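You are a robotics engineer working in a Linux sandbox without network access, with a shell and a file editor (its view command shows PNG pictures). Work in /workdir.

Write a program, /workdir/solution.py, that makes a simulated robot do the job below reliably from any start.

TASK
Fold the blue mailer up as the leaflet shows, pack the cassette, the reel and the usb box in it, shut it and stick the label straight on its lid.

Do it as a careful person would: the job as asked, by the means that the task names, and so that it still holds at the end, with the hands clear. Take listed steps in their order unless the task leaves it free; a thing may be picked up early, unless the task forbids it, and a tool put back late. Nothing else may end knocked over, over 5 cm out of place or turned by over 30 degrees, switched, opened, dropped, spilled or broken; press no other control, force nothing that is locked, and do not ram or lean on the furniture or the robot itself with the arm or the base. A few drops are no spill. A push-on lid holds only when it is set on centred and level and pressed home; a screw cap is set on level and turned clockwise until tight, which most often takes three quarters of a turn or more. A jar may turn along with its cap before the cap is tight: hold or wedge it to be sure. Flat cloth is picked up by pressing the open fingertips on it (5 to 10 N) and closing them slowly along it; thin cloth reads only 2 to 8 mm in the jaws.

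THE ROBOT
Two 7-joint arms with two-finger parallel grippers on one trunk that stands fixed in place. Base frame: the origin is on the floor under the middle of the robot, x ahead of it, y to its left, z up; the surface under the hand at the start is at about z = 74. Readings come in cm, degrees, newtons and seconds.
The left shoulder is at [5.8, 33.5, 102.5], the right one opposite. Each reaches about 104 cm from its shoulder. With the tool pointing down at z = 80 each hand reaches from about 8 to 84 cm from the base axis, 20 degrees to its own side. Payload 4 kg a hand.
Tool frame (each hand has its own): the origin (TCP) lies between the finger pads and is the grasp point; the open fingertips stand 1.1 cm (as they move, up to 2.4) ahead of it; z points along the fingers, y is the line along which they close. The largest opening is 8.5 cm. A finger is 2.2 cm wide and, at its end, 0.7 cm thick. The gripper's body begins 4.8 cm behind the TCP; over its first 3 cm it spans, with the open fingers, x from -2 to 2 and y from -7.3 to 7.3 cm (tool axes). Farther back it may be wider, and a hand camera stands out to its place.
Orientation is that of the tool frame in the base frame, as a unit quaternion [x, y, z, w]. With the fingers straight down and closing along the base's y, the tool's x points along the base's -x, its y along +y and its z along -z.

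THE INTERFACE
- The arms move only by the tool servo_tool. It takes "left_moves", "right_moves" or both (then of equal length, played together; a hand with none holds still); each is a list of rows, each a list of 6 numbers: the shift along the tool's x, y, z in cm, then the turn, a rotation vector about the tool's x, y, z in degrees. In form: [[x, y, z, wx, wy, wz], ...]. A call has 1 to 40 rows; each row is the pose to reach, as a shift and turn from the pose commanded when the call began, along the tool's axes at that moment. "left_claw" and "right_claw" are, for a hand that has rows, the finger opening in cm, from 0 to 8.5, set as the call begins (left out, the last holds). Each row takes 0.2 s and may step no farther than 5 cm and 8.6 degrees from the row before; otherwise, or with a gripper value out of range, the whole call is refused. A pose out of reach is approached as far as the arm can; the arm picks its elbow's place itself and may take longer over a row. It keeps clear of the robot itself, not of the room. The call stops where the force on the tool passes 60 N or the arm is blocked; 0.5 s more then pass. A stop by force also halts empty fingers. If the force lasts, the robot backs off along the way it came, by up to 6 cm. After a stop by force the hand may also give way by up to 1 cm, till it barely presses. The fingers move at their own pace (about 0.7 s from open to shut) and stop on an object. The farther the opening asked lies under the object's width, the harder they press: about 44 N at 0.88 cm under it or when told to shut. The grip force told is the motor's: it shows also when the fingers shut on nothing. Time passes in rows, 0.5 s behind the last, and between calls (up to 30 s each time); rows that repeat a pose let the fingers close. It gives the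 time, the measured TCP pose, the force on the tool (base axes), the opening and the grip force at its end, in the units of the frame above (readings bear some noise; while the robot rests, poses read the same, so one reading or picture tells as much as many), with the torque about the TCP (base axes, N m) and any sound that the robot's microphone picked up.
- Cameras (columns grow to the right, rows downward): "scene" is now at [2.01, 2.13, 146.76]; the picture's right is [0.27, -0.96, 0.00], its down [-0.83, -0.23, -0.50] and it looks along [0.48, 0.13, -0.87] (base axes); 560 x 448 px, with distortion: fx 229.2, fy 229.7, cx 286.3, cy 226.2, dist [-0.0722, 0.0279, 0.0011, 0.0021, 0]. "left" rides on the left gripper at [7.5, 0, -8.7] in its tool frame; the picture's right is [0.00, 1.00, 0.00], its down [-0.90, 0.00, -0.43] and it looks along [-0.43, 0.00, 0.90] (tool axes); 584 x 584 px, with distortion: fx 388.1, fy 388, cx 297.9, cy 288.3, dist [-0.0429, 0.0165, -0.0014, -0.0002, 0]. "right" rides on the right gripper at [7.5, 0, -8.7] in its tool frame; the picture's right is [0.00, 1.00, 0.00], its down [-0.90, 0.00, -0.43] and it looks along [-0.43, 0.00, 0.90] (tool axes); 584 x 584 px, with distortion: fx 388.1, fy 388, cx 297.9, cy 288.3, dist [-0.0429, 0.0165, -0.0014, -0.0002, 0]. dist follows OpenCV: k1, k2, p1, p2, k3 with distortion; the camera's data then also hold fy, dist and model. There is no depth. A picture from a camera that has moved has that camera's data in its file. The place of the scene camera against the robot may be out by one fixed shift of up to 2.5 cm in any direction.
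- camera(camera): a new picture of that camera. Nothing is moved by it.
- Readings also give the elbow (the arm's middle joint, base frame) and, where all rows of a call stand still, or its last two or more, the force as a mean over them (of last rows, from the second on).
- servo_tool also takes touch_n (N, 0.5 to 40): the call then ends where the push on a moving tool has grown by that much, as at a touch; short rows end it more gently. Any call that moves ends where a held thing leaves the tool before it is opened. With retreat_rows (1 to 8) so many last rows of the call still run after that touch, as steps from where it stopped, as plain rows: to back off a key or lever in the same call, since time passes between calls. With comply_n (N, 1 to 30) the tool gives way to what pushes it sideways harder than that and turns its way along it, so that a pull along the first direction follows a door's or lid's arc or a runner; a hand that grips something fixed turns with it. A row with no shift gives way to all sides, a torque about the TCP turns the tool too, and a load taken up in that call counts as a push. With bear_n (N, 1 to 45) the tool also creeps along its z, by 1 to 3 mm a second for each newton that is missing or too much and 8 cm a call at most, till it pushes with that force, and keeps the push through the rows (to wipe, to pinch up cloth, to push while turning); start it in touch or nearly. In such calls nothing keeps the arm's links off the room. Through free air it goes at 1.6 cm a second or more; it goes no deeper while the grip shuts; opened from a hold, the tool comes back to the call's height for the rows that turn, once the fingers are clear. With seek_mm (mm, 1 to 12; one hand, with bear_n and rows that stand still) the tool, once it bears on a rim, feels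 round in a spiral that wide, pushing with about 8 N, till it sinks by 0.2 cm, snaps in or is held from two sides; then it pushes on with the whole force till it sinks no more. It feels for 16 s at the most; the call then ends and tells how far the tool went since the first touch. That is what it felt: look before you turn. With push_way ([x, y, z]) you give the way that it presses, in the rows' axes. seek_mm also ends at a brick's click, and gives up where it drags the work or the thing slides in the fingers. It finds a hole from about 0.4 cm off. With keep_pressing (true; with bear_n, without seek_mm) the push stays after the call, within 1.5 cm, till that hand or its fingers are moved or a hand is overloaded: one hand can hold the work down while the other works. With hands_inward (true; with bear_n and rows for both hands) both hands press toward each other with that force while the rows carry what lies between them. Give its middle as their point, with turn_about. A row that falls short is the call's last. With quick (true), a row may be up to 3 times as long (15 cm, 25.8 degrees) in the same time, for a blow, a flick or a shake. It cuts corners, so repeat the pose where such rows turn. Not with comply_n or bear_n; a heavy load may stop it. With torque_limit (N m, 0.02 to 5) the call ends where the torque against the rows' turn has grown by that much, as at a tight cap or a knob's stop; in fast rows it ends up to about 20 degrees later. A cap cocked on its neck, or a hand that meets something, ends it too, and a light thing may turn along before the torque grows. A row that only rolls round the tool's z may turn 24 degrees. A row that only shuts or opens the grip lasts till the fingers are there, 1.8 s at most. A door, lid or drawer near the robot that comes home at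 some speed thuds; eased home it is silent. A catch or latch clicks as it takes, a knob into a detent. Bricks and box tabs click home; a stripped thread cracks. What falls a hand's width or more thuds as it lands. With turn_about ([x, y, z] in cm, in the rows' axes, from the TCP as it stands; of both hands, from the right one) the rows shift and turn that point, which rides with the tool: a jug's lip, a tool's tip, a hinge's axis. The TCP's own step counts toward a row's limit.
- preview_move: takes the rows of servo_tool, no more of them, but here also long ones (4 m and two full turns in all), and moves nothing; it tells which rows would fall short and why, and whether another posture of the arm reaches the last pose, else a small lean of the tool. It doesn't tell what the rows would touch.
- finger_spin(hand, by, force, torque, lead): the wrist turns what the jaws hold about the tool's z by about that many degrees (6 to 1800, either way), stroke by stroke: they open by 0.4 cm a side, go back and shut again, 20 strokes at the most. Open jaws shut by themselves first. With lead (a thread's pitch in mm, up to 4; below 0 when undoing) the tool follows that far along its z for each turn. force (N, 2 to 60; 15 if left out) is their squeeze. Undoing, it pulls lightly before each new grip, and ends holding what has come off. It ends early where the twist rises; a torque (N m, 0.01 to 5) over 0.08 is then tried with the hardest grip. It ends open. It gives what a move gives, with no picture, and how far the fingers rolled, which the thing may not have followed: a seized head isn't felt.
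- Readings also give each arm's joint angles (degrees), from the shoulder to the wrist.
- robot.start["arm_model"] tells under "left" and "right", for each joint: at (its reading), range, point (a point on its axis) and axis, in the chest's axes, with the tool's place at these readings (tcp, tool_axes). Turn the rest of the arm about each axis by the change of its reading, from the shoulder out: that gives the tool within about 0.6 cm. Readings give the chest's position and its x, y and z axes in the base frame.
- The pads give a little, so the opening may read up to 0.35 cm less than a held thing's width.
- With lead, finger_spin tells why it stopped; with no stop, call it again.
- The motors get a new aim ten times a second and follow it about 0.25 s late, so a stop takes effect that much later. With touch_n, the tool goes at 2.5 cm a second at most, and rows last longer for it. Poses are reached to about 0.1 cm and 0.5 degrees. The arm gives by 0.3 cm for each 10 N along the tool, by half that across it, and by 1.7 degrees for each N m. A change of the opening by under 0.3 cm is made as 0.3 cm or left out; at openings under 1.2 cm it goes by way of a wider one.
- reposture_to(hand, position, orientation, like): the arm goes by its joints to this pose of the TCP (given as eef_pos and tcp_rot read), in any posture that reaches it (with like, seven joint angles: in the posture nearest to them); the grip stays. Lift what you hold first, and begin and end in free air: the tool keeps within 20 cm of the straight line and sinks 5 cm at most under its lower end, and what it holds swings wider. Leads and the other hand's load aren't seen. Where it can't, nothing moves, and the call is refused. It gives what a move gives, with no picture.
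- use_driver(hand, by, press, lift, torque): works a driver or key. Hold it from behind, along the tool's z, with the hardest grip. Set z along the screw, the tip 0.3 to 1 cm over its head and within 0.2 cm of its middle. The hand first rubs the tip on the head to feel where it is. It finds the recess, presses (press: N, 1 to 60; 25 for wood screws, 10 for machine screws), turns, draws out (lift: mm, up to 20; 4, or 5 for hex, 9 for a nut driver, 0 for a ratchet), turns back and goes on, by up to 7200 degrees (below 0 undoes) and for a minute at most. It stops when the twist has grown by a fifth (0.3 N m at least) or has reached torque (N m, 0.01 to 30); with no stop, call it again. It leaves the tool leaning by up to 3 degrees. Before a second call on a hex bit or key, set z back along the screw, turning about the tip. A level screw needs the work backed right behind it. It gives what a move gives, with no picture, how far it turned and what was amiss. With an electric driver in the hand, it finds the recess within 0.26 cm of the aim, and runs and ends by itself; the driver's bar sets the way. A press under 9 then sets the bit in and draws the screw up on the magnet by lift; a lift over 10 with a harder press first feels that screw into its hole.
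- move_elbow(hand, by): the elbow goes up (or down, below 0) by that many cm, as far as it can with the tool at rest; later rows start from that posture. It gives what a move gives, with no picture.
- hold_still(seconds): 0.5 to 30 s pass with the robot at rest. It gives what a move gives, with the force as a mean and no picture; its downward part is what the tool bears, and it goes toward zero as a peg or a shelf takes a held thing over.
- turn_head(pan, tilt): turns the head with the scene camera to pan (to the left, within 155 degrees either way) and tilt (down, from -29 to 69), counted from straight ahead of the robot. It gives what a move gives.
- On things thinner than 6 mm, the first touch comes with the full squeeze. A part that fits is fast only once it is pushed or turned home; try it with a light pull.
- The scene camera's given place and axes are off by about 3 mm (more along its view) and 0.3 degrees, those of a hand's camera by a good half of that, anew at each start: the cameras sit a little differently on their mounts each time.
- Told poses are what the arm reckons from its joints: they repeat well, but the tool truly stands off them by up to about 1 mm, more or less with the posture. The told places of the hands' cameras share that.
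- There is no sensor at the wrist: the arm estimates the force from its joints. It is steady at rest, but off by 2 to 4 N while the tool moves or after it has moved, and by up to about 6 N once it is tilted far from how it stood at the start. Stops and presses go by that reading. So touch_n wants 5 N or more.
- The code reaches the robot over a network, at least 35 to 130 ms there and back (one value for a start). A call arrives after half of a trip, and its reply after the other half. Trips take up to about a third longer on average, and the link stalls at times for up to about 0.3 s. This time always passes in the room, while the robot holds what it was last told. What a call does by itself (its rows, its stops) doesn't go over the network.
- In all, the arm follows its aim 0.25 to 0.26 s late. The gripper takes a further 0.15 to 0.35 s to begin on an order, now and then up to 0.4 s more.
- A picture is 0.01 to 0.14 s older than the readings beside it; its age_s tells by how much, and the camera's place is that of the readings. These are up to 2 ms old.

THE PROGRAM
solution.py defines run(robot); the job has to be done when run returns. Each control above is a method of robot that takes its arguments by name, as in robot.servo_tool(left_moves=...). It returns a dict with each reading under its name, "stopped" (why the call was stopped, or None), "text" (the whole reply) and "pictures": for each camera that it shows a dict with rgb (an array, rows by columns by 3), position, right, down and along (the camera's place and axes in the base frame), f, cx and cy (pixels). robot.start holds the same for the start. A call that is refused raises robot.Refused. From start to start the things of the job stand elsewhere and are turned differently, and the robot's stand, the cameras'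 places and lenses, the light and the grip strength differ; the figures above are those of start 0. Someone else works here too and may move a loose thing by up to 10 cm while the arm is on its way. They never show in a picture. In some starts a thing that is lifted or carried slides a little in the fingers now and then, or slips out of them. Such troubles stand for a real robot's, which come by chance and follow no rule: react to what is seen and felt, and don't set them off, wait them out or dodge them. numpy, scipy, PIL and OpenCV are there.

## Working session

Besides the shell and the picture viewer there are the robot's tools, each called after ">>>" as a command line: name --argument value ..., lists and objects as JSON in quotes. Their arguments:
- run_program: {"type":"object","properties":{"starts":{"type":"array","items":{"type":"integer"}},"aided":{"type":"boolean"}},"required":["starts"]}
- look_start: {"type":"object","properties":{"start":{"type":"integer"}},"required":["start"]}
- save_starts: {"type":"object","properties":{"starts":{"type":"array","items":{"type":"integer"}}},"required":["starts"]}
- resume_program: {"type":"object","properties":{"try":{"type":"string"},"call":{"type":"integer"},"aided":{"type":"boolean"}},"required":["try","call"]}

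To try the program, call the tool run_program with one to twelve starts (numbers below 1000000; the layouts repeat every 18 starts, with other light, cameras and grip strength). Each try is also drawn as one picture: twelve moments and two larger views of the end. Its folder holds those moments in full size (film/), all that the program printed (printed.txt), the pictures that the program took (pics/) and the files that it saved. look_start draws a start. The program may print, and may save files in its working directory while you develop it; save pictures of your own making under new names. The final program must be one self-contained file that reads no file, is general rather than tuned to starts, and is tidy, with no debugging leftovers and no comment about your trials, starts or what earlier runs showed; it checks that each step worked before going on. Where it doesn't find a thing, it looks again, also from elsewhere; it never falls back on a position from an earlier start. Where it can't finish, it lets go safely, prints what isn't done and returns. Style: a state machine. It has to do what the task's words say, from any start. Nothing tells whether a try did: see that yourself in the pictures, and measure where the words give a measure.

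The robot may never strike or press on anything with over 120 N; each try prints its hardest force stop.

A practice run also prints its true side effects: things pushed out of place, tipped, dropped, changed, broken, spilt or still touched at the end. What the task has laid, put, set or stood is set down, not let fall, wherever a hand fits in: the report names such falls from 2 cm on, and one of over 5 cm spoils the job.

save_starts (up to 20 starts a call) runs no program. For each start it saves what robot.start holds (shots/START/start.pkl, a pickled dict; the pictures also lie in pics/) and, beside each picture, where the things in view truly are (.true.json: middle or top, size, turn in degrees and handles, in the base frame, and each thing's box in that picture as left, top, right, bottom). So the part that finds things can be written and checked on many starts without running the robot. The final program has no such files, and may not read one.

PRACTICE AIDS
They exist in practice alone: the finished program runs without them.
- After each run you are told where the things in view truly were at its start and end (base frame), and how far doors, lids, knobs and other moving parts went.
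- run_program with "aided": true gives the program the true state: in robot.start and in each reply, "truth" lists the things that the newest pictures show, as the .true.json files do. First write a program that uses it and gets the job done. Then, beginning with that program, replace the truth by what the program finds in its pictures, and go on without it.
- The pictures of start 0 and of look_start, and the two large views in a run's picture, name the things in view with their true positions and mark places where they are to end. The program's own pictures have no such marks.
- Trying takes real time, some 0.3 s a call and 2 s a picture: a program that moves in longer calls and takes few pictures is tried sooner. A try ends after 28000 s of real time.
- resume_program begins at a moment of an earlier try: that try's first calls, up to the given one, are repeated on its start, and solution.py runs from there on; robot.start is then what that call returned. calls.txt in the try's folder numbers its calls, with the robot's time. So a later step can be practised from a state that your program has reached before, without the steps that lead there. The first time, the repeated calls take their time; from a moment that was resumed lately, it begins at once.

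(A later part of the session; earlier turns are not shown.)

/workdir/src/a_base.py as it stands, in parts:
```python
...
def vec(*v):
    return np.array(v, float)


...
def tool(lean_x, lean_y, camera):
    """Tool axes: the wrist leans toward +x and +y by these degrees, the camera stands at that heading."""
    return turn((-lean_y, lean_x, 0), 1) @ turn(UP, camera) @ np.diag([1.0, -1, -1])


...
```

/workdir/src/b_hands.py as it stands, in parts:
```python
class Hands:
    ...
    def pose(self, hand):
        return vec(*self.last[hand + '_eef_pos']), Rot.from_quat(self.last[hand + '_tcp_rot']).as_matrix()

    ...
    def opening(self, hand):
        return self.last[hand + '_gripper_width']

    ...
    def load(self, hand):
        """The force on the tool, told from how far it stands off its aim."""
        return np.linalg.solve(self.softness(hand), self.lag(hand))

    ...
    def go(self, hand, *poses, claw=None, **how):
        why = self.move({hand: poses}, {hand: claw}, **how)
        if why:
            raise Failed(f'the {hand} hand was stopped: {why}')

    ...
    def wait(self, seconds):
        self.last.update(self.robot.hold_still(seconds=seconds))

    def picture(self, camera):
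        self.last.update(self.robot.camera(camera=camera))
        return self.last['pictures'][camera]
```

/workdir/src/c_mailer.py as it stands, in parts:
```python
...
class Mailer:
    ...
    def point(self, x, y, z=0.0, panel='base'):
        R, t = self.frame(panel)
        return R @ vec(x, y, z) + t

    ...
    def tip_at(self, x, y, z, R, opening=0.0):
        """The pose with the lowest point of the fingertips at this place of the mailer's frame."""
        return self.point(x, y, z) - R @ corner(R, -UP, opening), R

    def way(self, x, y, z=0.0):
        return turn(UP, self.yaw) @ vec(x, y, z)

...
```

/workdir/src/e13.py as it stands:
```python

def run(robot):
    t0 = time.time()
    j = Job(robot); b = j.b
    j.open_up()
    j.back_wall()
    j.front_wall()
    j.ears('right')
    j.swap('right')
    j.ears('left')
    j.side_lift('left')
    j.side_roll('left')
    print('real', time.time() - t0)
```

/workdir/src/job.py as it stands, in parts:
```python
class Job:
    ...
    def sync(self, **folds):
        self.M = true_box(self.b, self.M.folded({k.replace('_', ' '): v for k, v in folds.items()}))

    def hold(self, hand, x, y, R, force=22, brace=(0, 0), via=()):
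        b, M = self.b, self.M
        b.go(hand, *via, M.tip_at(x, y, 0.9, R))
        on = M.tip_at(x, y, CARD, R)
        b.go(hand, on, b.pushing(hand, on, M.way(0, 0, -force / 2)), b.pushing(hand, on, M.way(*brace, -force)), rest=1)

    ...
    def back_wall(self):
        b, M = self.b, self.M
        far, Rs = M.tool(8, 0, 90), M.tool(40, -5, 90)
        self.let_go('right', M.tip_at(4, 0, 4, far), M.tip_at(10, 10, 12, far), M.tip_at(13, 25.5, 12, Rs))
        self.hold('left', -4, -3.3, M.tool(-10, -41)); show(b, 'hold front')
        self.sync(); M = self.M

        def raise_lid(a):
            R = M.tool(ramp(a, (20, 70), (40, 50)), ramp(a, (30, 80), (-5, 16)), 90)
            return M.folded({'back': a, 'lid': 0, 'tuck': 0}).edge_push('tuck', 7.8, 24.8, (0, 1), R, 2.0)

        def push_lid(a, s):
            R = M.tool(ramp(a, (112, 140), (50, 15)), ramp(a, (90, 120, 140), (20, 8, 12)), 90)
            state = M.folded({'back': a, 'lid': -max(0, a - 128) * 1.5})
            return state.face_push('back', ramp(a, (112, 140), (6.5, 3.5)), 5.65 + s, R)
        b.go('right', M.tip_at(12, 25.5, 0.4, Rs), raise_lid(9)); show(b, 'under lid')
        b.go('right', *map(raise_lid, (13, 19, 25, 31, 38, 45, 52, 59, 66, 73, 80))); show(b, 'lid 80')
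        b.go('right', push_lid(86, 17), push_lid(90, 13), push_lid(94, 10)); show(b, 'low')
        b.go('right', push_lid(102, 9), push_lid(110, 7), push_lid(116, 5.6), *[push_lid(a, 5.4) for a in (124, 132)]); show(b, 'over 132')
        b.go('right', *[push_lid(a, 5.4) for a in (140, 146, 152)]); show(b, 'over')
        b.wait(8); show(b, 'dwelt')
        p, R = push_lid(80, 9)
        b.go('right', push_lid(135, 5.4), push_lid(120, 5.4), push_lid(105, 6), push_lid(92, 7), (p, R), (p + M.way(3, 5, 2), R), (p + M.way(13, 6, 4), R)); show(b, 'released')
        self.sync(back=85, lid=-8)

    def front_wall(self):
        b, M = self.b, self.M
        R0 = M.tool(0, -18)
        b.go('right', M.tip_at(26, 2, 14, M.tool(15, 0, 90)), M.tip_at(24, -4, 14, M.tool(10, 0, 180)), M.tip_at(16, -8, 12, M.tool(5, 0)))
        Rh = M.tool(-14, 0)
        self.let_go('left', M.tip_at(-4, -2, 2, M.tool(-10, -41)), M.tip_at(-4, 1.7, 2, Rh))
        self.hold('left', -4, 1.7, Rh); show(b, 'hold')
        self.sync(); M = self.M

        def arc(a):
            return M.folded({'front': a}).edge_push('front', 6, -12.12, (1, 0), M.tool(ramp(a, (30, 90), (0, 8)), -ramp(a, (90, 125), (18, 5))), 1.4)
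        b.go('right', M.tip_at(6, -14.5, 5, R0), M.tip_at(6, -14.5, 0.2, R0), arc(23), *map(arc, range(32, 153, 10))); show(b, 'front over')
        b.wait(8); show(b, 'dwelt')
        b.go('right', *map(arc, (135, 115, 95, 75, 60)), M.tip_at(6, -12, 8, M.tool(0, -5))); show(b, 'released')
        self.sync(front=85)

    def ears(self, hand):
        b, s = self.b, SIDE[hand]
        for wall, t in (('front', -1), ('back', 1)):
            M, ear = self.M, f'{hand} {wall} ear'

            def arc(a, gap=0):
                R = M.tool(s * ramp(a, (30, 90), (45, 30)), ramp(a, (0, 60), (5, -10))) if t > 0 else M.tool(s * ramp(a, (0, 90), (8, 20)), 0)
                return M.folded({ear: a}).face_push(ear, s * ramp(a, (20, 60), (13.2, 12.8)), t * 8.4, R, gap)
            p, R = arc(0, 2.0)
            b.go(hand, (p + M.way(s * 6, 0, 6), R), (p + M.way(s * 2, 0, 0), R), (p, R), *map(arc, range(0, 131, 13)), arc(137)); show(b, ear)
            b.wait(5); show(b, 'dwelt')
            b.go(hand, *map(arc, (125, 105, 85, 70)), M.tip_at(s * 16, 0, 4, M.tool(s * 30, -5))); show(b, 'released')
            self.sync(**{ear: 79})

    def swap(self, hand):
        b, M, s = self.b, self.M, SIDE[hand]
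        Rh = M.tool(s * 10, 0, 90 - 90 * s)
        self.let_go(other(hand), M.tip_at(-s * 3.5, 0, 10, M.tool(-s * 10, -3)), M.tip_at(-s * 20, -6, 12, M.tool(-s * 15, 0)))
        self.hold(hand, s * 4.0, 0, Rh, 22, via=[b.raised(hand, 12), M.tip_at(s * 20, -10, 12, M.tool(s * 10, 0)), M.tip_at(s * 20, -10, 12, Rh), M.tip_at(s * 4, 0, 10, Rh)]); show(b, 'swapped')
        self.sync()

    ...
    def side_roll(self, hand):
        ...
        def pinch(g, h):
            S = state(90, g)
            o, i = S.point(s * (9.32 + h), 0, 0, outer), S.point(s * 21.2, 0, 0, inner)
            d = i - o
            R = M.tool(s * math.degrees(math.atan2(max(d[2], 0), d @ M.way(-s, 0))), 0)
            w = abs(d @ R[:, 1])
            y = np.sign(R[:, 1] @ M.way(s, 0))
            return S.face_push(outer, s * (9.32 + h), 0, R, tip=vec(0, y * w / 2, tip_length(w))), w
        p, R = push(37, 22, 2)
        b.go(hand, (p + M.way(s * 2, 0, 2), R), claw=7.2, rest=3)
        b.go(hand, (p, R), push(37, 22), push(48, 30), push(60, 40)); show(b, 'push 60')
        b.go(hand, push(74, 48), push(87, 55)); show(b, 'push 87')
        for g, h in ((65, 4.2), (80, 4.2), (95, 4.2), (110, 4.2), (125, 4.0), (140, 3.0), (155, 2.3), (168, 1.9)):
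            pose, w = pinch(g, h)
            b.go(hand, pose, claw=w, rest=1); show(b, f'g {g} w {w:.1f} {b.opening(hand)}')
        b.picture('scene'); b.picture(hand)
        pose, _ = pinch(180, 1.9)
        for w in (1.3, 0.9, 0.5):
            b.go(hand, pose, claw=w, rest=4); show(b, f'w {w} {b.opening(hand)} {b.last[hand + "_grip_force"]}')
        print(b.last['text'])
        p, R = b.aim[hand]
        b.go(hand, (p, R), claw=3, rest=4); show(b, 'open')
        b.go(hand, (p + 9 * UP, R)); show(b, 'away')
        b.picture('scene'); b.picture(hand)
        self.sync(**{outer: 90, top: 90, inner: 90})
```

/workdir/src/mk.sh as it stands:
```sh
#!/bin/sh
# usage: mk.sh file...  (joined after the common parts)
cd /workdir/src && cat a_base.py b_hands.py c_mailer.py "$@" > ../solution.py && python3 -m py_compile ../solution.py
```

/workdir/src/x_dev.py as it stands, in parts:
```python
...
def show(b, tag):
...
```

>>> resume_program --try "023_start6" --call 29 --aided true

```text
start 6: the program ran to its end; ended at 113 s after 18 calls; force stops 0; side effects: tm mailer is still touched; tm mailer front is still touched; picture: runs/026_start6/film.png
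truly, at the start (base frame, cm): blue mailer middle [45.4, 0.3, 74.1], turned -85.0 degrees; cassette middle [76.5, -14.7, 74.8], turned -70.0 degrees; blue mailer inside top [45.8, 0.3, 74.3], turned -85.0 degrees; reel middle [45.3, -29.3, 74.8], turned -78.0 degrees; usb box middle [64.8, -19.9, 74.8], turned 152.0 degrees; label middle [50.0, 43.0, 81.5], turned -73.0 degrees; blue mailer left back ear middle [53.0, 12.6, 74.1], turned to 0.0 degrees (shut 90.0, open 0.0); blue mailer left outer wall middle [44.2, 12.9, 74.1], turned to -0.0 degrees (shut 90.0, open 0.0); blue mailer left wall top middle [43.8, 16.4, 74.1], turned to 0.0 degrees (shut 90.0, open 0.0); blue mailer left lid wing middle [61.9, 12.6, 74.1], turned to 0.0 degrees (shut 90.0, open 0.0); blue mailer left inner wall middle [43.5, 19.9, 74.1], turned to 0.0 degrees (shut 90.0, open 0.0); blue mailer back wall middle [54.2, 1.2, 74.1], turned to -0.0 degrees (shut 90.0, open 0.0); blue mailer right inner wall middle [47.2, -19.3, 74.1], turned to 0.0 degrees (shut 90.0, open 0.0); blue mailer lid middle [62.9, 2.0, 74.1], turned to -0.0 degrees (shut 90.0, open 0.0); blue mailer right wall top middle [46.9, -15.8, 74.1], turned to 0.0 degrees (shut 90.0, open 0.0); blue mailer left front ear middle [35.5, 10.9, 74.1], turned to -0.0 degrees (shut 90.0, open 0.0)
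truly, at the end (base frame, cm): blue mailer middle [46.3, 0.5, 74.1], turned -84.0 degrees; cassette middle [76.5, -14.7, 74.8], turned -70.0 degrees; blue mailer inside top [46.7, 0.6, 74.3], turned -84.0 degrees; reel middle [45.3, -29.3, 74.8], turned -78.0 degrees; usb box middle [64.8, -19.9, 74.8], turned 152.0 degrees; label middle [50.0, 43.0, 81.5], turned -73.0 degrees; blue mailer front wall middle [43.2, 0.2, 76.0], turned to 144.2 degrees (shut 90.0, open 0.0); blue mailer right front ear middle [43.3, -10.7, 77.3], turned to -38.9 degrees (shut 90.0, open 0.0); blue mailer back wall middle [52.5, 1.2, 77.4], turned to 79.6 degrees (shut 90.0, open 0.0); blue mailer left back ear middle [51.3, 12.6, 77.2], turned to -0.9 degrees (shut 90.0, open 0.0); blue mailer left front ear middle [41.1, 11.0, 77.3], turned to -38.9 degrees (shut 90.0, open 0.0); blue mailer left outer wall middle [45.0, 13.1, 74.2], turned to 0.0 degrees (shut 90.0, open 0.0); blue mailer right outer wall middle [47.5, -12.0, 74.2], turned to 0.1 degrees (shut 90.0, open 0.0); blue mailer right back ear middle [53.6, -10.3, 77.2], turned to -0.9 degrees (shut 90.0, open 0.0); blue mailer lid middle [54.0, 1.3, 86.0], turned to -0.0 degrees (shut 90.0, open 0.0); blue mailer right wall top middle [47.9, -15.6, 74.2], turned to -0.0 degrees (shut 90.0, open 0.0)
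truly, parts that move: blue mailer left back ear turns from 90 (shut) to 0 (open) degrees: 0 at the start, -11.2 to 0 on the way, -0.9 at the end; blue mailer left outer wall turns from 90 (shut) to 0 (open) degrees: -0 at the start, -0 to 2 on the way, 0 at the end; blue mailer left wall top turns from 90 (shut) to 0 (open) degrees: 0 at the start, 0 to 0 on the way, -0 at the end; blue mailer left lid wing turns from 90 (shut) to 0 (open) degrees: 0 at the start, 0 to 0 on the way, 0 at the end; blue mailer left inner wall turns from 90 (shut) to 0 (open) degrees: 0 at the start, 0 to 0 on the way, -0 at the end; blue mailer back wall turns from 90 (shut) to 0 (open) degrees: -0 at the start, -0 to 140.4 on the way, 79.6 at the end; blue mailer right inner wall turns from 90 (shut) to 0 (open) degrees: 0 at the start, 0 to 0 on the way, -0 at the end; blue mailer lid turns from 90 (shut) to 0 (open) degrees: -0 at the start, -12.8 to 9.9 on the way, -0 at the end
71 start: back=80 front=142 LBE=-1 LFE=-12 RBE=-1 RFE=-12 | 46.1,0.5,-85.0 t0 | lF[0,0,19]L[0,0,19] rF[-7,-7,12]L[-7,-7,12] 
75 push 15: back=80 front=143 LBE=-1 LFE=-18 RBE=-1 RFE=-18 | 46.2,0.5,-84.3 t0 | lF[1,0,19]L[1,0,18] rF[-7,-1,7]L[-6,1,4] 
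78 push 15: back=80 front=144 LBE=-1 LFE=-21 RBE=-1 RFE=-21 | 46.2,0.5,-84.3 t0 | lF[1,0,18]L[2,0,18] rF[-8,-1,8]L[-6,0,4] 
81 push 15: back=80 front=145 LBE=-1 LFE=-24 RBE=-1 RFE=-24 | 46.2,0.5,-84.3 t0 | lF[1,0,18]L[2,0,18] rF[-8,-1,8]L[-5,0,4] 
83 released: back=80 front=86 LBE=-1 LFE=-9 RFE=-9 | 46.2,0.5,-84.3 t0 | lF[1,0,19]L[2,0,18] rF[0,1,2]L[2,0,-1] 
85 again: back=80 front=142 LBE=-1 LFE=-17 RBE=-1 RFE=-17 | 46.2,0.5,-84.3 t0 | lF[1,0,19]L[2,0,18] rF[-5,-2,6]L[-2,-3,4] 
88 push 22: back=80 front=146 LBE=-1 LFE=-25 RBE=-1 RFE=-25 | 46.2,0.5,-84.3 t0 | lF[1,0,19]L[2,0,18] rF[-6,1,8]L[-4,1,6] 
92 push 22: back=80 front=148 LBE=-1 LFE=-31 RBE=-1 RFE=-31 | 46.2,0.5,-84.3 t0 | lF[1,0,18]L[2,0,18] rF[-6,0,10]L[-5,-1,10] 
95 push 22: back=80 front=151 LBE=-1 LFE=-45 RBE=-1 RFE=-45 | 46.2,0.5,-84.3 t0 | lF[1,0,18]L[2,0,18] rF[-4,-1,9]L[-4,0,8] 
97 released: back=80 front=89 LBE=-1 LFE=-20 RFE=-20 | 46.2,0.5,-84.3 t0 | lF[1,0,19]L[2,0,18] rF[-1,1,3]L[3,0,-1] 
99 again: back=80 front=143 LBE=-1 LFE=-23 RBE=-1 RFE=-23 | 46.2,0.5,-84.3 t0 | lF[1,0,19]L[2,0,18] rF[-3,-1,4]L[0,-1,1] 
102 push 30: back=80 front=150 LBE=-1 LFE=-42 RBE=-1 RFE=-42 | 46.2,0.5,-84.3 t0 | lF[1,0,18]L[2,0,18] rF[-5,2,9]L[-5,3,7] 
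106 push 30: back=80 front=158 LBE=-1 LFE=-68 RBE=-1 RFE=-68 | 46.2,0.5,-84.3 t0 | lF[1,0,18]L[2,0,18] rF[-4,-1,10]L[-2,1,7] 
109 push 30: back=80 front=160 LBE=-1 LFE=-73 RBE=-1 RFE=-73 | 46.2,0.5,-84.1 t0 | lF[2,0,18]L[2,0,18] rF[-9,-5,22]L[-7,-4,21] 
111 released: back=80 front=95 LBE=-1 LFE=-39 RFE=-39 | 46.2,0.5,-84.3 t0 | lF[2,0,19]L[2,0,18] rF[0,1,0]L[2,0,-1] 
113 again: back=80 front=144 LBE=-1 LFE=-39 RBE=-1 RFE=-39 | 46.2,0.5,-84.1 t0 | lF[2,0,19]L[2,0,18] rF[-2,0,4]L[1,0,0] 
real 78.44489407539368
```

```bash
cd /workdir; python3 - <<'E'
import json,glob,numpy as np,collections
D=collections.defaultdict(list); S={}
for s in range(18):
    T={}
    for f in glob.glob(f'shots/{s}/pics/*.true.json'):
        j=json.load(open(f)); j=j if isinstance(j,list) else j.get('things',j)
        for t in j: T[t['name']]=t
    m=T['blue mailer']; a=np.radians(m['yaw']); R=np.array([[np.cos(a),np.sin(a)],[-np.sin(a),np.cos(a)]])
    for n,t in T.items():
        if n.startswith('blue mailer ') and 'centre' in t:
            D[n].append(np.r_[R@(np.array(t['centre'][:2])-m['centre'][:2]), R@(np.array(t.get('pivot',t['centre'])[:2])-m['centre'][:2])]); S[n]=t
np.set_printoptions(precision=2,suppress=True)
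for n,v in sorted(D.items()): print(n,len(v),np.mean(v,0),np.std(v,0).max().round(2),S[n].get('size'))
print(S['blue mailer left back ear']); print(m)
E
```

```text
blue mailer back wall 15 [0.   8.91 0.01 5.63] 0.06 None
blue mailer front wall 11 [-0.   -8.88 -0.01 -5.66] 0.06 None
blue mailer left back ear 9 [-11.52   8.76  -9.     8.96] 0.08 None
blue mailer left front ear 15 [-11.48  -8.8   -8.98  -9.  ] 0.07 None
blue mailer left inner wall 10 [-19.7   -0.06 -16.51  -0.03] 0.1 None
blue mailer left lid wing 11 [-10.63  17.64  -8.21  17.46] 0.11 None
blue mailer left outer wall 14 [-12.62  -0.02  -9.33  -0.02] 0.08 None
blue mailer left wall top 13 [-16.19  -0.04 -15.84  -0.04] 0.1 None
blue mailer lid 12 [-0.01 17.64 -0.01 12.14] 0.1 None
blue mailer right back ear 10 [11.49  8.77  8.98  8.99] 0.08 None
blue mailer right front ear 7 [11.52 -8.74  8.99 -8.98] 0.07 None
blue mailer right inner wall 8 [19.72  0.05 16.5   0.03] 0.08 None
blue mailer right lid wing 10 [10.59 17.65  8.16 17.49] 0.11 None
blue mailer right outer wall 10 [12.61  0.01  9.33 -0.01] 0.07 None
blue mailer right wall top 10 [16.19  0.03 15.82  0.04] 0.09 None
blue mailer tuck flap 6 [ 0.04 26.01  0.05 23.06] 0.13 None
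{'name': 'blue mailer left back ear', 'centre': [50.1, 4.5, 74.1], 'handles': [[50.2, 6.5, 74.1]], 'moves': 'turns', 'axis': [0.97, -0.22, 0.0], 'pivot': [49.7, 2.0, 74.1], 'now': 0.0, 'shut_open': [90.0, 0.0], 'box': [254, 212, 322, 276]}
{'name': 'blue mailer', 'centre': [50.9, -5.8, 74.1], 'size': [18.6, 11.3, 0.3], 'yaw': -119.0, 'tilt': 0, 'foot_top_z': [74.0, 74.3], 'box': [43, 156, 229, 314]}
```

View /workdir/pics/ortho.png

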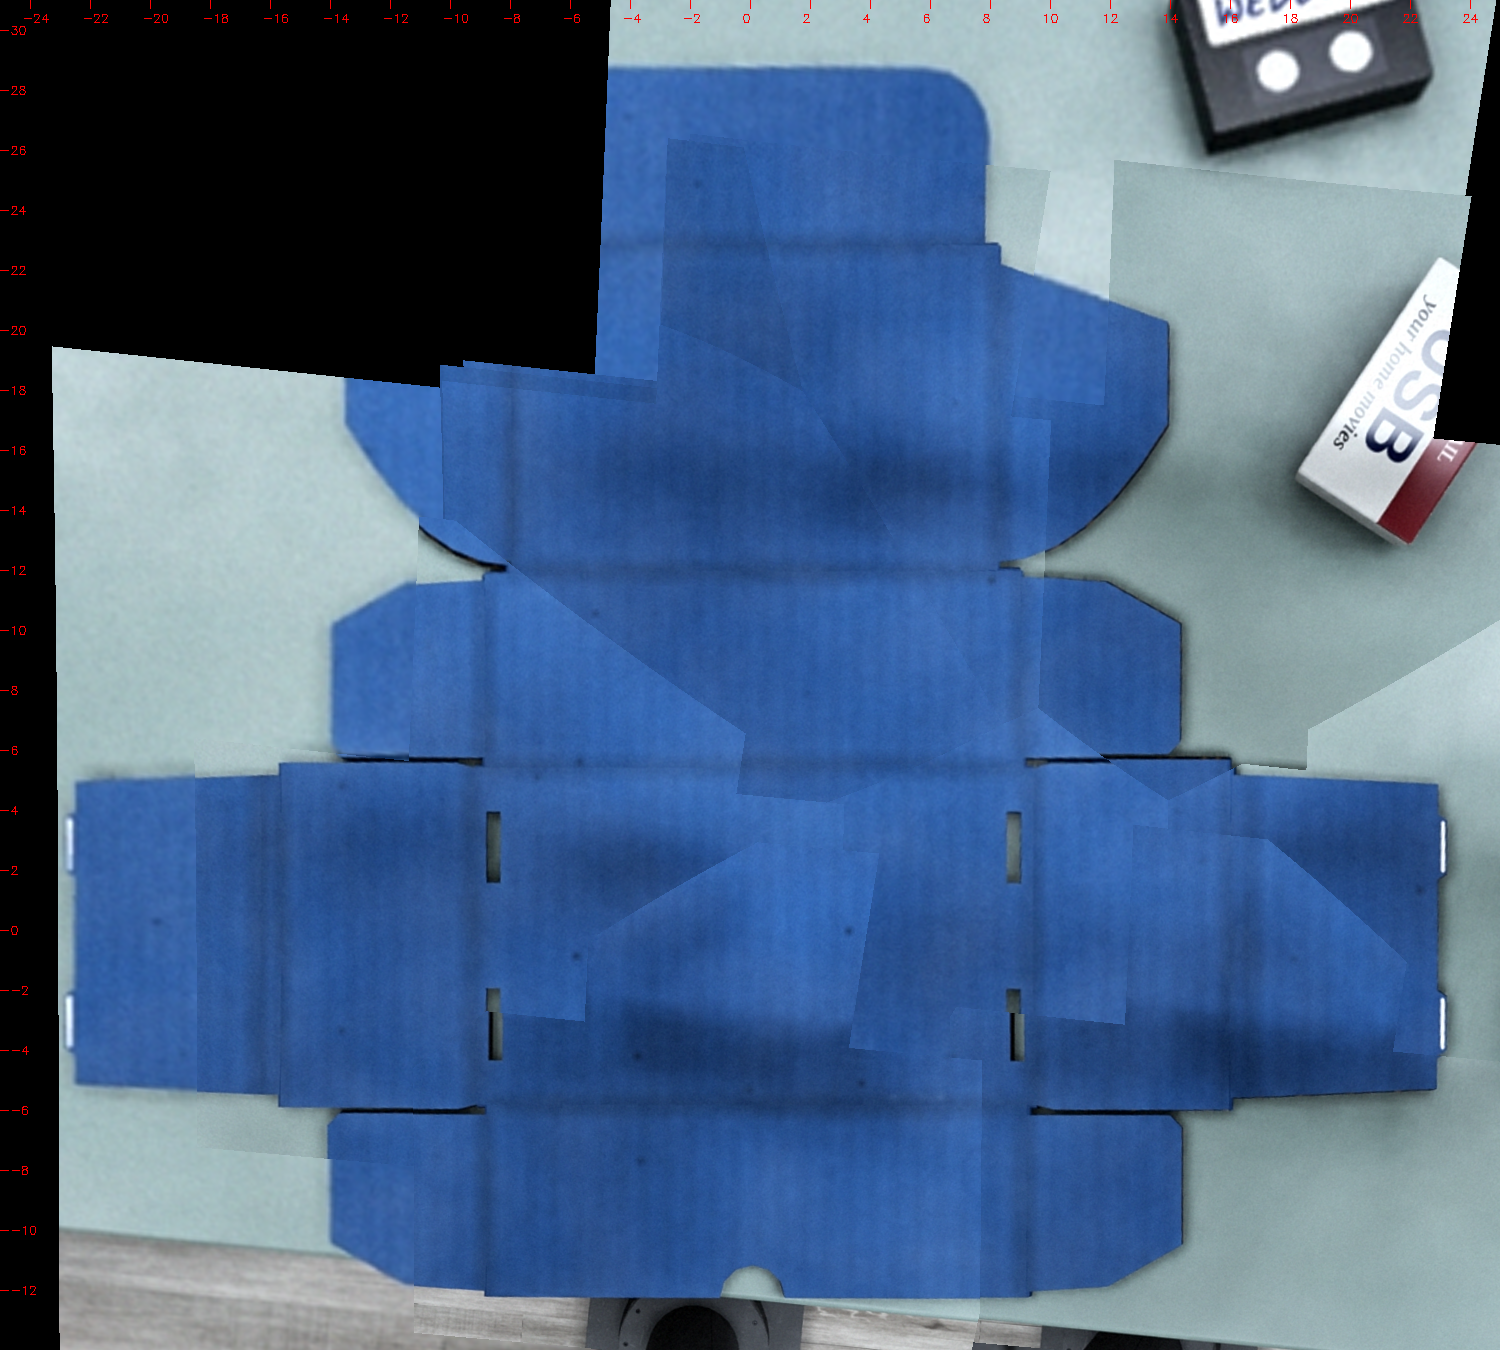

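```bash
cd /workdir/src; python3 - <<'E'
s=open('job.py').read()
s=s.replace("'lid': -max(0, a - 128) * 1.5}","'lid': -max(0, a - 128) * 1.1}")
s=s.replace("for a in (140, 146, 152)]); show(b, 'over')\n        b.wait(8); show(b, 'dwelt')","for a in (140, 148, 156, 165)]); show(b, 'over')\n        for _ in range(4): b.wait(3); show(b, 'dwelt')")
s=s.replace("push_lid(135, 5.4), push_lid(120, 5.4)","push_lid(150, 5.4), push_lid(135, 5.4), push_lid(120, 5.4)")
s=s.replace("self.sync(back=85, lid=-8)","self.sync(back=90, lid=-8)")
s=s.replace("Rh = M.tool(-14, 0)\n","Rh = M.tool(-14, -17)\n").replace("M.tip_at(-4, 1.7, 2, Rh))","M.tip_at(-4, 3.2, 2, Rh))").replace("self.hold('left', -4, 1.7, Rh)","self.hold('left', -4, 3.2, Rh, 25)")
s=s.replace("*map(arc, range(32, 153, 10))); show(b, 'front over')\n        b.wait(8); show(b, 'dwelt')","*map(arc, range(32, 163, 10)), arc(165)); show(b, 'front over')\n        for _ in range(4): b.wait(3); show(b, 'dwelt')")
s=s.replace("*map(arc, (135, 115, 95, 75, 60))","*map(arc, (150, 135, 115, 95, 75))").replace("self.sync(front=85)","self.sync(front=90)")
s=s.replace("            p, R = arc(0, 2.0)\n","            p, R = arc(-30, 1.5)\n").replace("(p + M.way(s * 6, 0, 6), R), (p + M.way(s * 2, 0, 0), R), (p, R), *map(arc, range(0, 131, 13)), arc(137))","(p + M.way(s * 6, 0, 6), R), (p + M.way(s * 3, 0, 0), R), (p, R), *map(arc, range(-26, 131, 13)), arc(140))")
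s=s.replace("M.tool(s * 10, 0, 90 - 90 * s)","M.tool(s * 10, 0, -90 - 45 * s)").replace("s * 4.0, 0, Rh","s * 3.4, 0, Rh")
s=s.replace("M.tip_at(s * 20, -10, 12, M.tool(s * 10, 0)), M.tip_at(s * 20, -10, 12, Rh), M.tip_at(s * 4, 0, 10, Rh)","M.tip_at(s * 3.4, -1, 10, Rh)")
a=s.index("        b.picture('scene'); b.picture(hand)\n        pose, _ = pinch(180"); z=s.index("        self.sync(**{outer: 90, top: 90, inner: 90})")
s=s[:a]+'''        pose, _ = pinch(180, 1.9)
        for w in (1.3, 0.9, 0.0):
            b.go(hand, pose, claw=w, rest=6); show(b, f'w {w} {b.opening(hand)} {b.last[hand + "_grip_force"]}')
        b.picture(hand)
        b.go(hand, pose, claw=1.6, rest=4); show(b, f'relax {b.opening(hand)}')
        R = M.tool(0, -28)
        at = lambda z: (M.point(s * 9, 3.3, z) - R @ vec(0, 0, 2.41), R)
        b.go(hand, at(2.2), rest=1); show(b, 'tilted')
        for z in (1.4, 1.0, 0.6, 0.2):
            b.go(hand, at(z), rest=3); show(b, f'down {z} {b.pose(hand)[0][2]}')
        b.go(hand, at(z), claw=0, rest=10); show(b, f'squeeze {b.opening(hand)}')
        b.go(hand, at(2), claw=3, rest=5); show(b, 'open')
        b.go(hand, at(8), rest=3); show(b, 'away')
        b.picture('scene'); b.picture(hand)
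'''+s[z:]
open('job.py','w').write(s)
E
./mk.sh x_dev.py job.py e13.py; cd /tmp; python3 /workdir/src/fake.py 45.4 0.3 -87 2>&1 | cut -c1-330 | sed -n '14,200p' | grep -v 'dwelt\|pry'
```

```text
42 over 132: l:front/link+ 0.6, r:lid/link+ 0.6, r:right wing/link+ 0.5
44 over: l:front/link+ 0.6, l:left wing/box 0.6, l:lid/box -0.1[-3.6,-2.7,0.0], l:tuck/box -0.1[-3.6,-2.7,0.0]
59 released: l:front/link+ 0.6, l:left wing/box 0.5, l:lid/box -0.1[-3.6,-2.7,0.0], l:tuck/box -0.1[-3.6,-2.7,0.0], r:lid/link- 0.5, r:right wing/link+ 0.3, r:right wing/link- -0.1[6.3,8.4,8.7]
71 hold: l:back/link+ 0.4, l:front/link+ 0.6, l:left wing/box 0.0[-3.7,3.9,-0.6], l:lid/box -0.1[-3.4,4.2,0.8], l:near/ 0.5
76 front over: h:link-/link+ -0.1[-3.7,3.9,-0.6], l:back/link+ 0.7, l:front/cam -0.0[-3.7,3.9,-0.6], l:front/link+ 0.4, l:front/link- 0.6, l:left wing/box 0.0[-3.7,3.9,-0.6], l:lid/box 0.1[-3.7,3.9,-0.6]
90 released: l:back/link+ 0.7, l:front/cam 0.0[-3.7,3.9,-0.6], l:front/link+ 0.6, l:left wing/box 0.0[-3.7,3.9,-0.6], l:lid/box 0.1[-3.7,3.9,-0.6]
95 right front ear: l:back/link+ 0.7, l:front/cam 0.1[-3.7,3.9,-0.6], l:left wing/box 0.0[-3.7,3.9,-0.6], l:lid/box 0.1[-3.7,3.9,-0.6], r:right front ear/link+ 0.2[6.8,-2.0,2.7]
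102 released: l:back/link+ 0.7, l:front/cam 0.1[-3.7,3.9,-0.6], l:left wing/box 0.0[-3.7,3.9,-0.6], l:lid/box 0.1[-3.7,3.9,-0.6], r:right front ear/link+ 0.6
107 right back ear: l:back/link+ 0.7, l:front/cam 0.1[-3.7,3.9,-0.6], l:left wing/box 0.0[-3.7,3.9,-0.6], l:lid/box 0.1[-3.7,3.9,-0.6], r:right front ear/link+ 0.1[8.8,0.9,2.4], r:right front ear/link- 0.1[8.0,1.1,2.4], r:right wing/box 0.7, r:right wing/link+ 0.6
113 released: l:back/link+ 0.7, l:front/cam 0.1[-3.7,3.9,-0.6], l:left wing/box 0.0[-3.7,3.9,-0.6], l:lid/box 0.1[-3.7,3.9,-0.6], r:right front ear/link+ 0.1[8.7,0.9,2.4], r:right front ear/link- 0.0[7.5,1.4,2.4], r:right wing/box 0.3
121 swapped: l:back/link+ 0.7, l:front/cam 0.1[-3.7,3.9,-0.6], l:left wing/box 0.0[-3.7,3.9,-0.6], l:lid/box 0.1[-3.7,3.9,-0.6], r:front/link- -0.1[2.4,-0.5,-0.6], r:lid/link+ 0.7, r:right front ear/link- 0.1[2.4,-0.5,-0.6]
125 left front ear: l:left front ear/link- 0.2[-6.8,-2.0,2.7], r:front/link- -0.1[2.4,-0.5,-0.6], r:right front ear/link- 0.1[2.4,-0.5,-0.6]
132 released: l:left front ear/link- 0.6, r:front/link- -0.1[2.4,-0.5,-0.6], r:right front ear/link- 0.1[2.4,-0.5,-0.6]
137 left back ear: l:left front ear/link+ 0.1[-8.0,1.1,2.4], l:left front ear/link- 0.1[-8.8,0.9,2.4], l:left wing/box 0.7, l:left wing/link- 0.6, r:front/link- -0.1[2.4,-0.5,-0.6], r:right front ear/link- 0.1[2.4,-0.5,-0.6]
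143 released: l:left front ear/link+ 0.0[-7.5,1.4,2.4], l:left front ear/link- 0.1[-8.7,0.9,2.4], l:left wing/box 0.3, r:front/link- -0.1[2.4,-0.5,-0.6], r:right front ear/link- 0.1[2.4,-0.5,-0.6]
155 lifted: r:front/link- -0.1[2.4,-0.5,-0.6], r:right front ear/link- 0.1[2.4,-0.5,-0.6]
156 free: r:front/link- -0.1[2.4,-0.5,-0.6], r:right front ear/link- 0.1[2.4,-0.5,-0.6]
160 under: r:front/link- -0.1[2.4,-0.5,-0.6], r:right front ear/link- 0.1[2.4,-0.5,-0.6]
162 up 32: r:front/link- -0.1[2.4,-0.5,-0.6], r:right front ear/link- 0.1[2.4,-0.5,-0.6]
164 up 72: r:front/link- -0.1[2.4,-0.5,-0.6], r:right front ear/link- 0.1[2.4,-0.5,-0.6]
166 free: r:front/link- -0.1[2.4,-0.5,-0.6], r:right front ear/link- 0.1[2.4,-0.5,-0.6]
169 push 60: r:front/link- -0.1[2.4,-0.5,-0.6], r:right front ear/link- 0.1[2.4,-0.5,-0.6]
170 push 87: r:front/link- -0.1[2.4,-0.5,-0.6], r:right front ear/link- 0.1[2.4,-0.5,-0.6]
171 g 65 w 6.9 6.86454572710034: r:front/link- -0.1[2.4,-0.5,-0.6], r:right front ear/link- 0.1[2.4,-0.5,-0.6]
172 g 80 w 6.4 6.419345415035496: r:front/link- -0.1[2.4,-0.5,-0.6], r:right front ear/link- 0.1[2.4,-0.5,-0.6]
173 g 95 w 5.9 5.896515429141394: h:link-/vis 0.7, r:front/link- -0.1[2.4,-0.5,-0.6], r:right front ear/link- 0.1[2.4,-0.5,-0.6]
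174 g 110 w 5.3 5.310562222101628: h:link-/vis -0.3[-6.8,0.0,4.6], r:front/link- -0.1[2.4,-0.5,-0.6], r:right front ear/link- 0.1[2.4,-0.5,-0.6]
176 g 125 w 4.7 4.686831635445519: h:link-/vis 0.0[-7.0,0.0,4.3], h:vis/vis -0.6[-7.1,0.0,4.0], r:front/link- -0.1[2.4,-0.5,-0.6], r:right front ear/link- 0.1[2.4,-0.5,-0.6]
177 g 140 w 3.9 3.9226578189627603: h:vis/vis -0.3[-7.5,0.0,3.1], l:left outer/link+ 0.7, r:front/link- -0.1[2.4,-0.5,-0.6], r:right front ear/link- 0.1[2.4,-0.5,-0.6]
178 g 155 w 2.9 2.930673680465969: h:vis/vis -0.0[-8.0,0.0,2.5], l:left back ear/link+ 0.4, l:left front ear/link+ 0.4, l:left outer/link+ 0.7, l:left top/link+ 0.8, r:front/link- -0.1[2.4,-0.5,-0.6], r:right front ear/link- 0.1[2.4,-0.5,-0.6]
179 g 168 w 1.9 1.943578672674618: h:vis/vis 0.4, l:left back ear/link+ 0.3[-8.5,0.0,2.1], l:left front ear/link+ 0.3[-8.5,0.0,2.1], l:left outer/link+ 0.7, r:front/link- -0.1[2.4,-0.5,-0.6], r:right front ear/link- 0.1[2.4,-0.5,-0.6]
181 w 1.3 1.3 0: h:vis/vis -0.1[-9.0,0.0,2.1], l:left back ear/link+ 0.3[-9.0,0.0,2.1], l:left front ear/link+ 0.3[-9.0,0.0,2.1], l:left inner/link- 0.7, l:left outer/link+ 0.7, r:front/link- -0.1[2.4,-0.5,-0.6], r:right front ear/link- 0.1[2.4,-0.5,-0.6]
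183 w 0.9 0.9 0: h:vis/vis -0.1[-9.0,0.0,2.1], l:left back ear/link+ 0.1[-9.0,0.0,2.1], l:left front ear/link+ 0.1[-9.0,0.0,2.1], l:left inner/link- 0.5, l:left outer/link+ 0.5, l:left top/link+ 0.7, r:front/link- -0.1[2.4,-0.5,-0.6], r:right front ear/link- 0.1[2.4,-0.5,-0.6]
185 w 0.0 0.0 0: h:vis/vis -0.1[-9.0,0.0,2.1], l:left back ear/link+ 0.1[-9.0,0.0,2.1], l:left front ear/link+ 0.1[-9.0,0.0,2.1], l:left inner/link- 0.0[-9.0,0.0,2.1], l:left outer/link+ 0.0[-9.0,0.0,2.1], l:left top/link+ 0.3[-9.0,0.0,2.1], r:front/link- -0.1[2.4,-0.5,-0.6], r:right front ear/link- 0.1[2.4,-0.5,-0.6]
186 relax 1.6: h:vis/vis -0.1[-9.0,0.0,2.1], l:left back ear/link+ 0.4, l:left front ear/link+ 0.4, r:front/link- -0.1[2.4,-0.5,-0.6], r:right front ear/link- 0.1[2.4,-0.5,-0.6]
188 tilted: h:body/vis 0.3, h:vis/cam 0.2[-9.0,3.3,2.2], h:vis/vis -0.1[-9.0,0.7,2.1], l:left back ear/link+ 0.4, l:left front ear/link+ 0.2[-9.0,2.6,2.1], r:front/link- -0.1[2.4,-0.5,-0.6], r:right front ear/link- 0.1[2.4,-0.5,-0.6]
189 down 1.4 77.52790369879003: h:vis/cam 0.0[-9.0,3.3,1.4], l:left back ear/link+ 0.4, l:left front ear/link+ 0.2[-9.0,3.3,1.4], l:left inner/palm 0.2[-9.0,3.3,1.4], l:left outer/palm 0.2[-9.0,3.3,1.4], l:left top/palm 0.0[-9.0,3.3,1.4], r:front/link- -0.1[2.4,-0.5,-0.6], r:right front ear/link- 0.1[2.4,-0.5,-0.6]
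191 down 1.0 77.12790369879002: h:vis/cam 0.0[-9.0,3.3,1.0], l:left back ear/link+ 0.3[-9.0,3.3,1.0], l:left front ear/link+ 0.2[-9.0,3.3,1.0], l:left inner/palm 0.2[-9.0,3.3,1.0], l:left outer/palm 0.2[-9.0,3.3,1.0], l:left top/palm -0.0[-9.0,3.3,1.0], r:front/link- -0.1[2.4,-0.5,-0.6], r:right front ear/link- 0.1[2.4,-0.5,-0.6
192 down 0.6 76.72790369879002: h:vis/cam -0.1[-9.0,3.3,0.6], l:left back ear/link+ 0.3[-9.0,3.3,0.6], l:left front ear/link+ 0.2[-9.0,3.3,0.6], l:left inner/palm 0.2[-9.0,3.3,0.6], l:left outer/palm 0.2[-9.0,3.3,0.6], l:left top/palm -0.1[-9.0,3.3,0.6], r:front/link- -0.1[2.4,-0.5,-0.6], r:right front ear/link- 0.1[2.4,-0.5,-0.
194 down 0.2 76.32790369879001: h:vis/cam -0.1[-9.0,3.3,0.2], l:left back ear/link+ 0.2[-9.0,3.3,0.2], l:left front ear/palm 0.1[-9.0,3.3,0.2], l:left inner/palm 0.2[-9.0,3.3,0.2], l:left outer/palm 0.2[-9.0,3.3,0.2], l:left top/palm -0.1[-9.0,3.3,0.2], r:front/link- -0.1[2.4,-0.5,-0.6], r:right front ear/link- 0.1[2.4,-0.5,-0.6
196 squeeze 0.0: h:vis/cam -0.1[-9.0,3.3,0.2], l:left back ear/link+ -0.1[-9.0,3.3,0.2], l:left front ear/link+ -0.1[-9.0,3.3,0.2], l:left inner/link- 0.0[-9.0,3.3,0.2], l:left outer/link+ 0.0[-9.0,3.3,0.2], l:left top/palm -0.1[-9.0,3.3,0.2], r:front/link- -0.1[2.4,-0.5,-0.6], r:right front ear/link- 0.1[2.4,-0.5,-0.6]
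198 open: h:vis/cam 0.1[-9.0,3.3,2.0], l:left inner/palm 0.8, l:left outer/palm 0.8, l:left top/palm 0.6, r:front/link- -0.1[2.4,-0.5,-0.6], r:right front ear/link- 0.1[2.4,-0.5,-0.6]
200 away: h:body/vis 0.3, h:link-/vis -0.6[-9.0,3.3,8.0], r:front/link- -0.1[2.4,-0.5,-0.6], r:right front ear/link- 0.1[2.4,-0.5,-0.6]
real 21.121522665023804
200 end: 
```

```bash
cd /workdir; ls src dev runs | head -100
```

```text
dev:
e1.py
e2.py
e3.py
e4.py
e5.py
e6.py
e7.py
geo.py
kin.py
lib0.py
libx.py
ortho.py
topview.py

runs:
002_start8
003_start6
004_start9
005_start9
006_start9
007_start9
008_start9
009_start9
010_start9
011_start6
012_start9
013_start9
014_start9
015_start9
016_start27
016_start45
016_start9
017_start9
018_start9
019_start9
020_start6
021_start6
022_start6
023_start6
024_start6
025_start6
026_start6

src:
a_base.py
b_hands.py
c_mailer.py
e10.py
e11.py
e12.py
e13.py
e14.py
e8.py
e9.py
fake.py
job.py
mk.sh
x_dev.py
```

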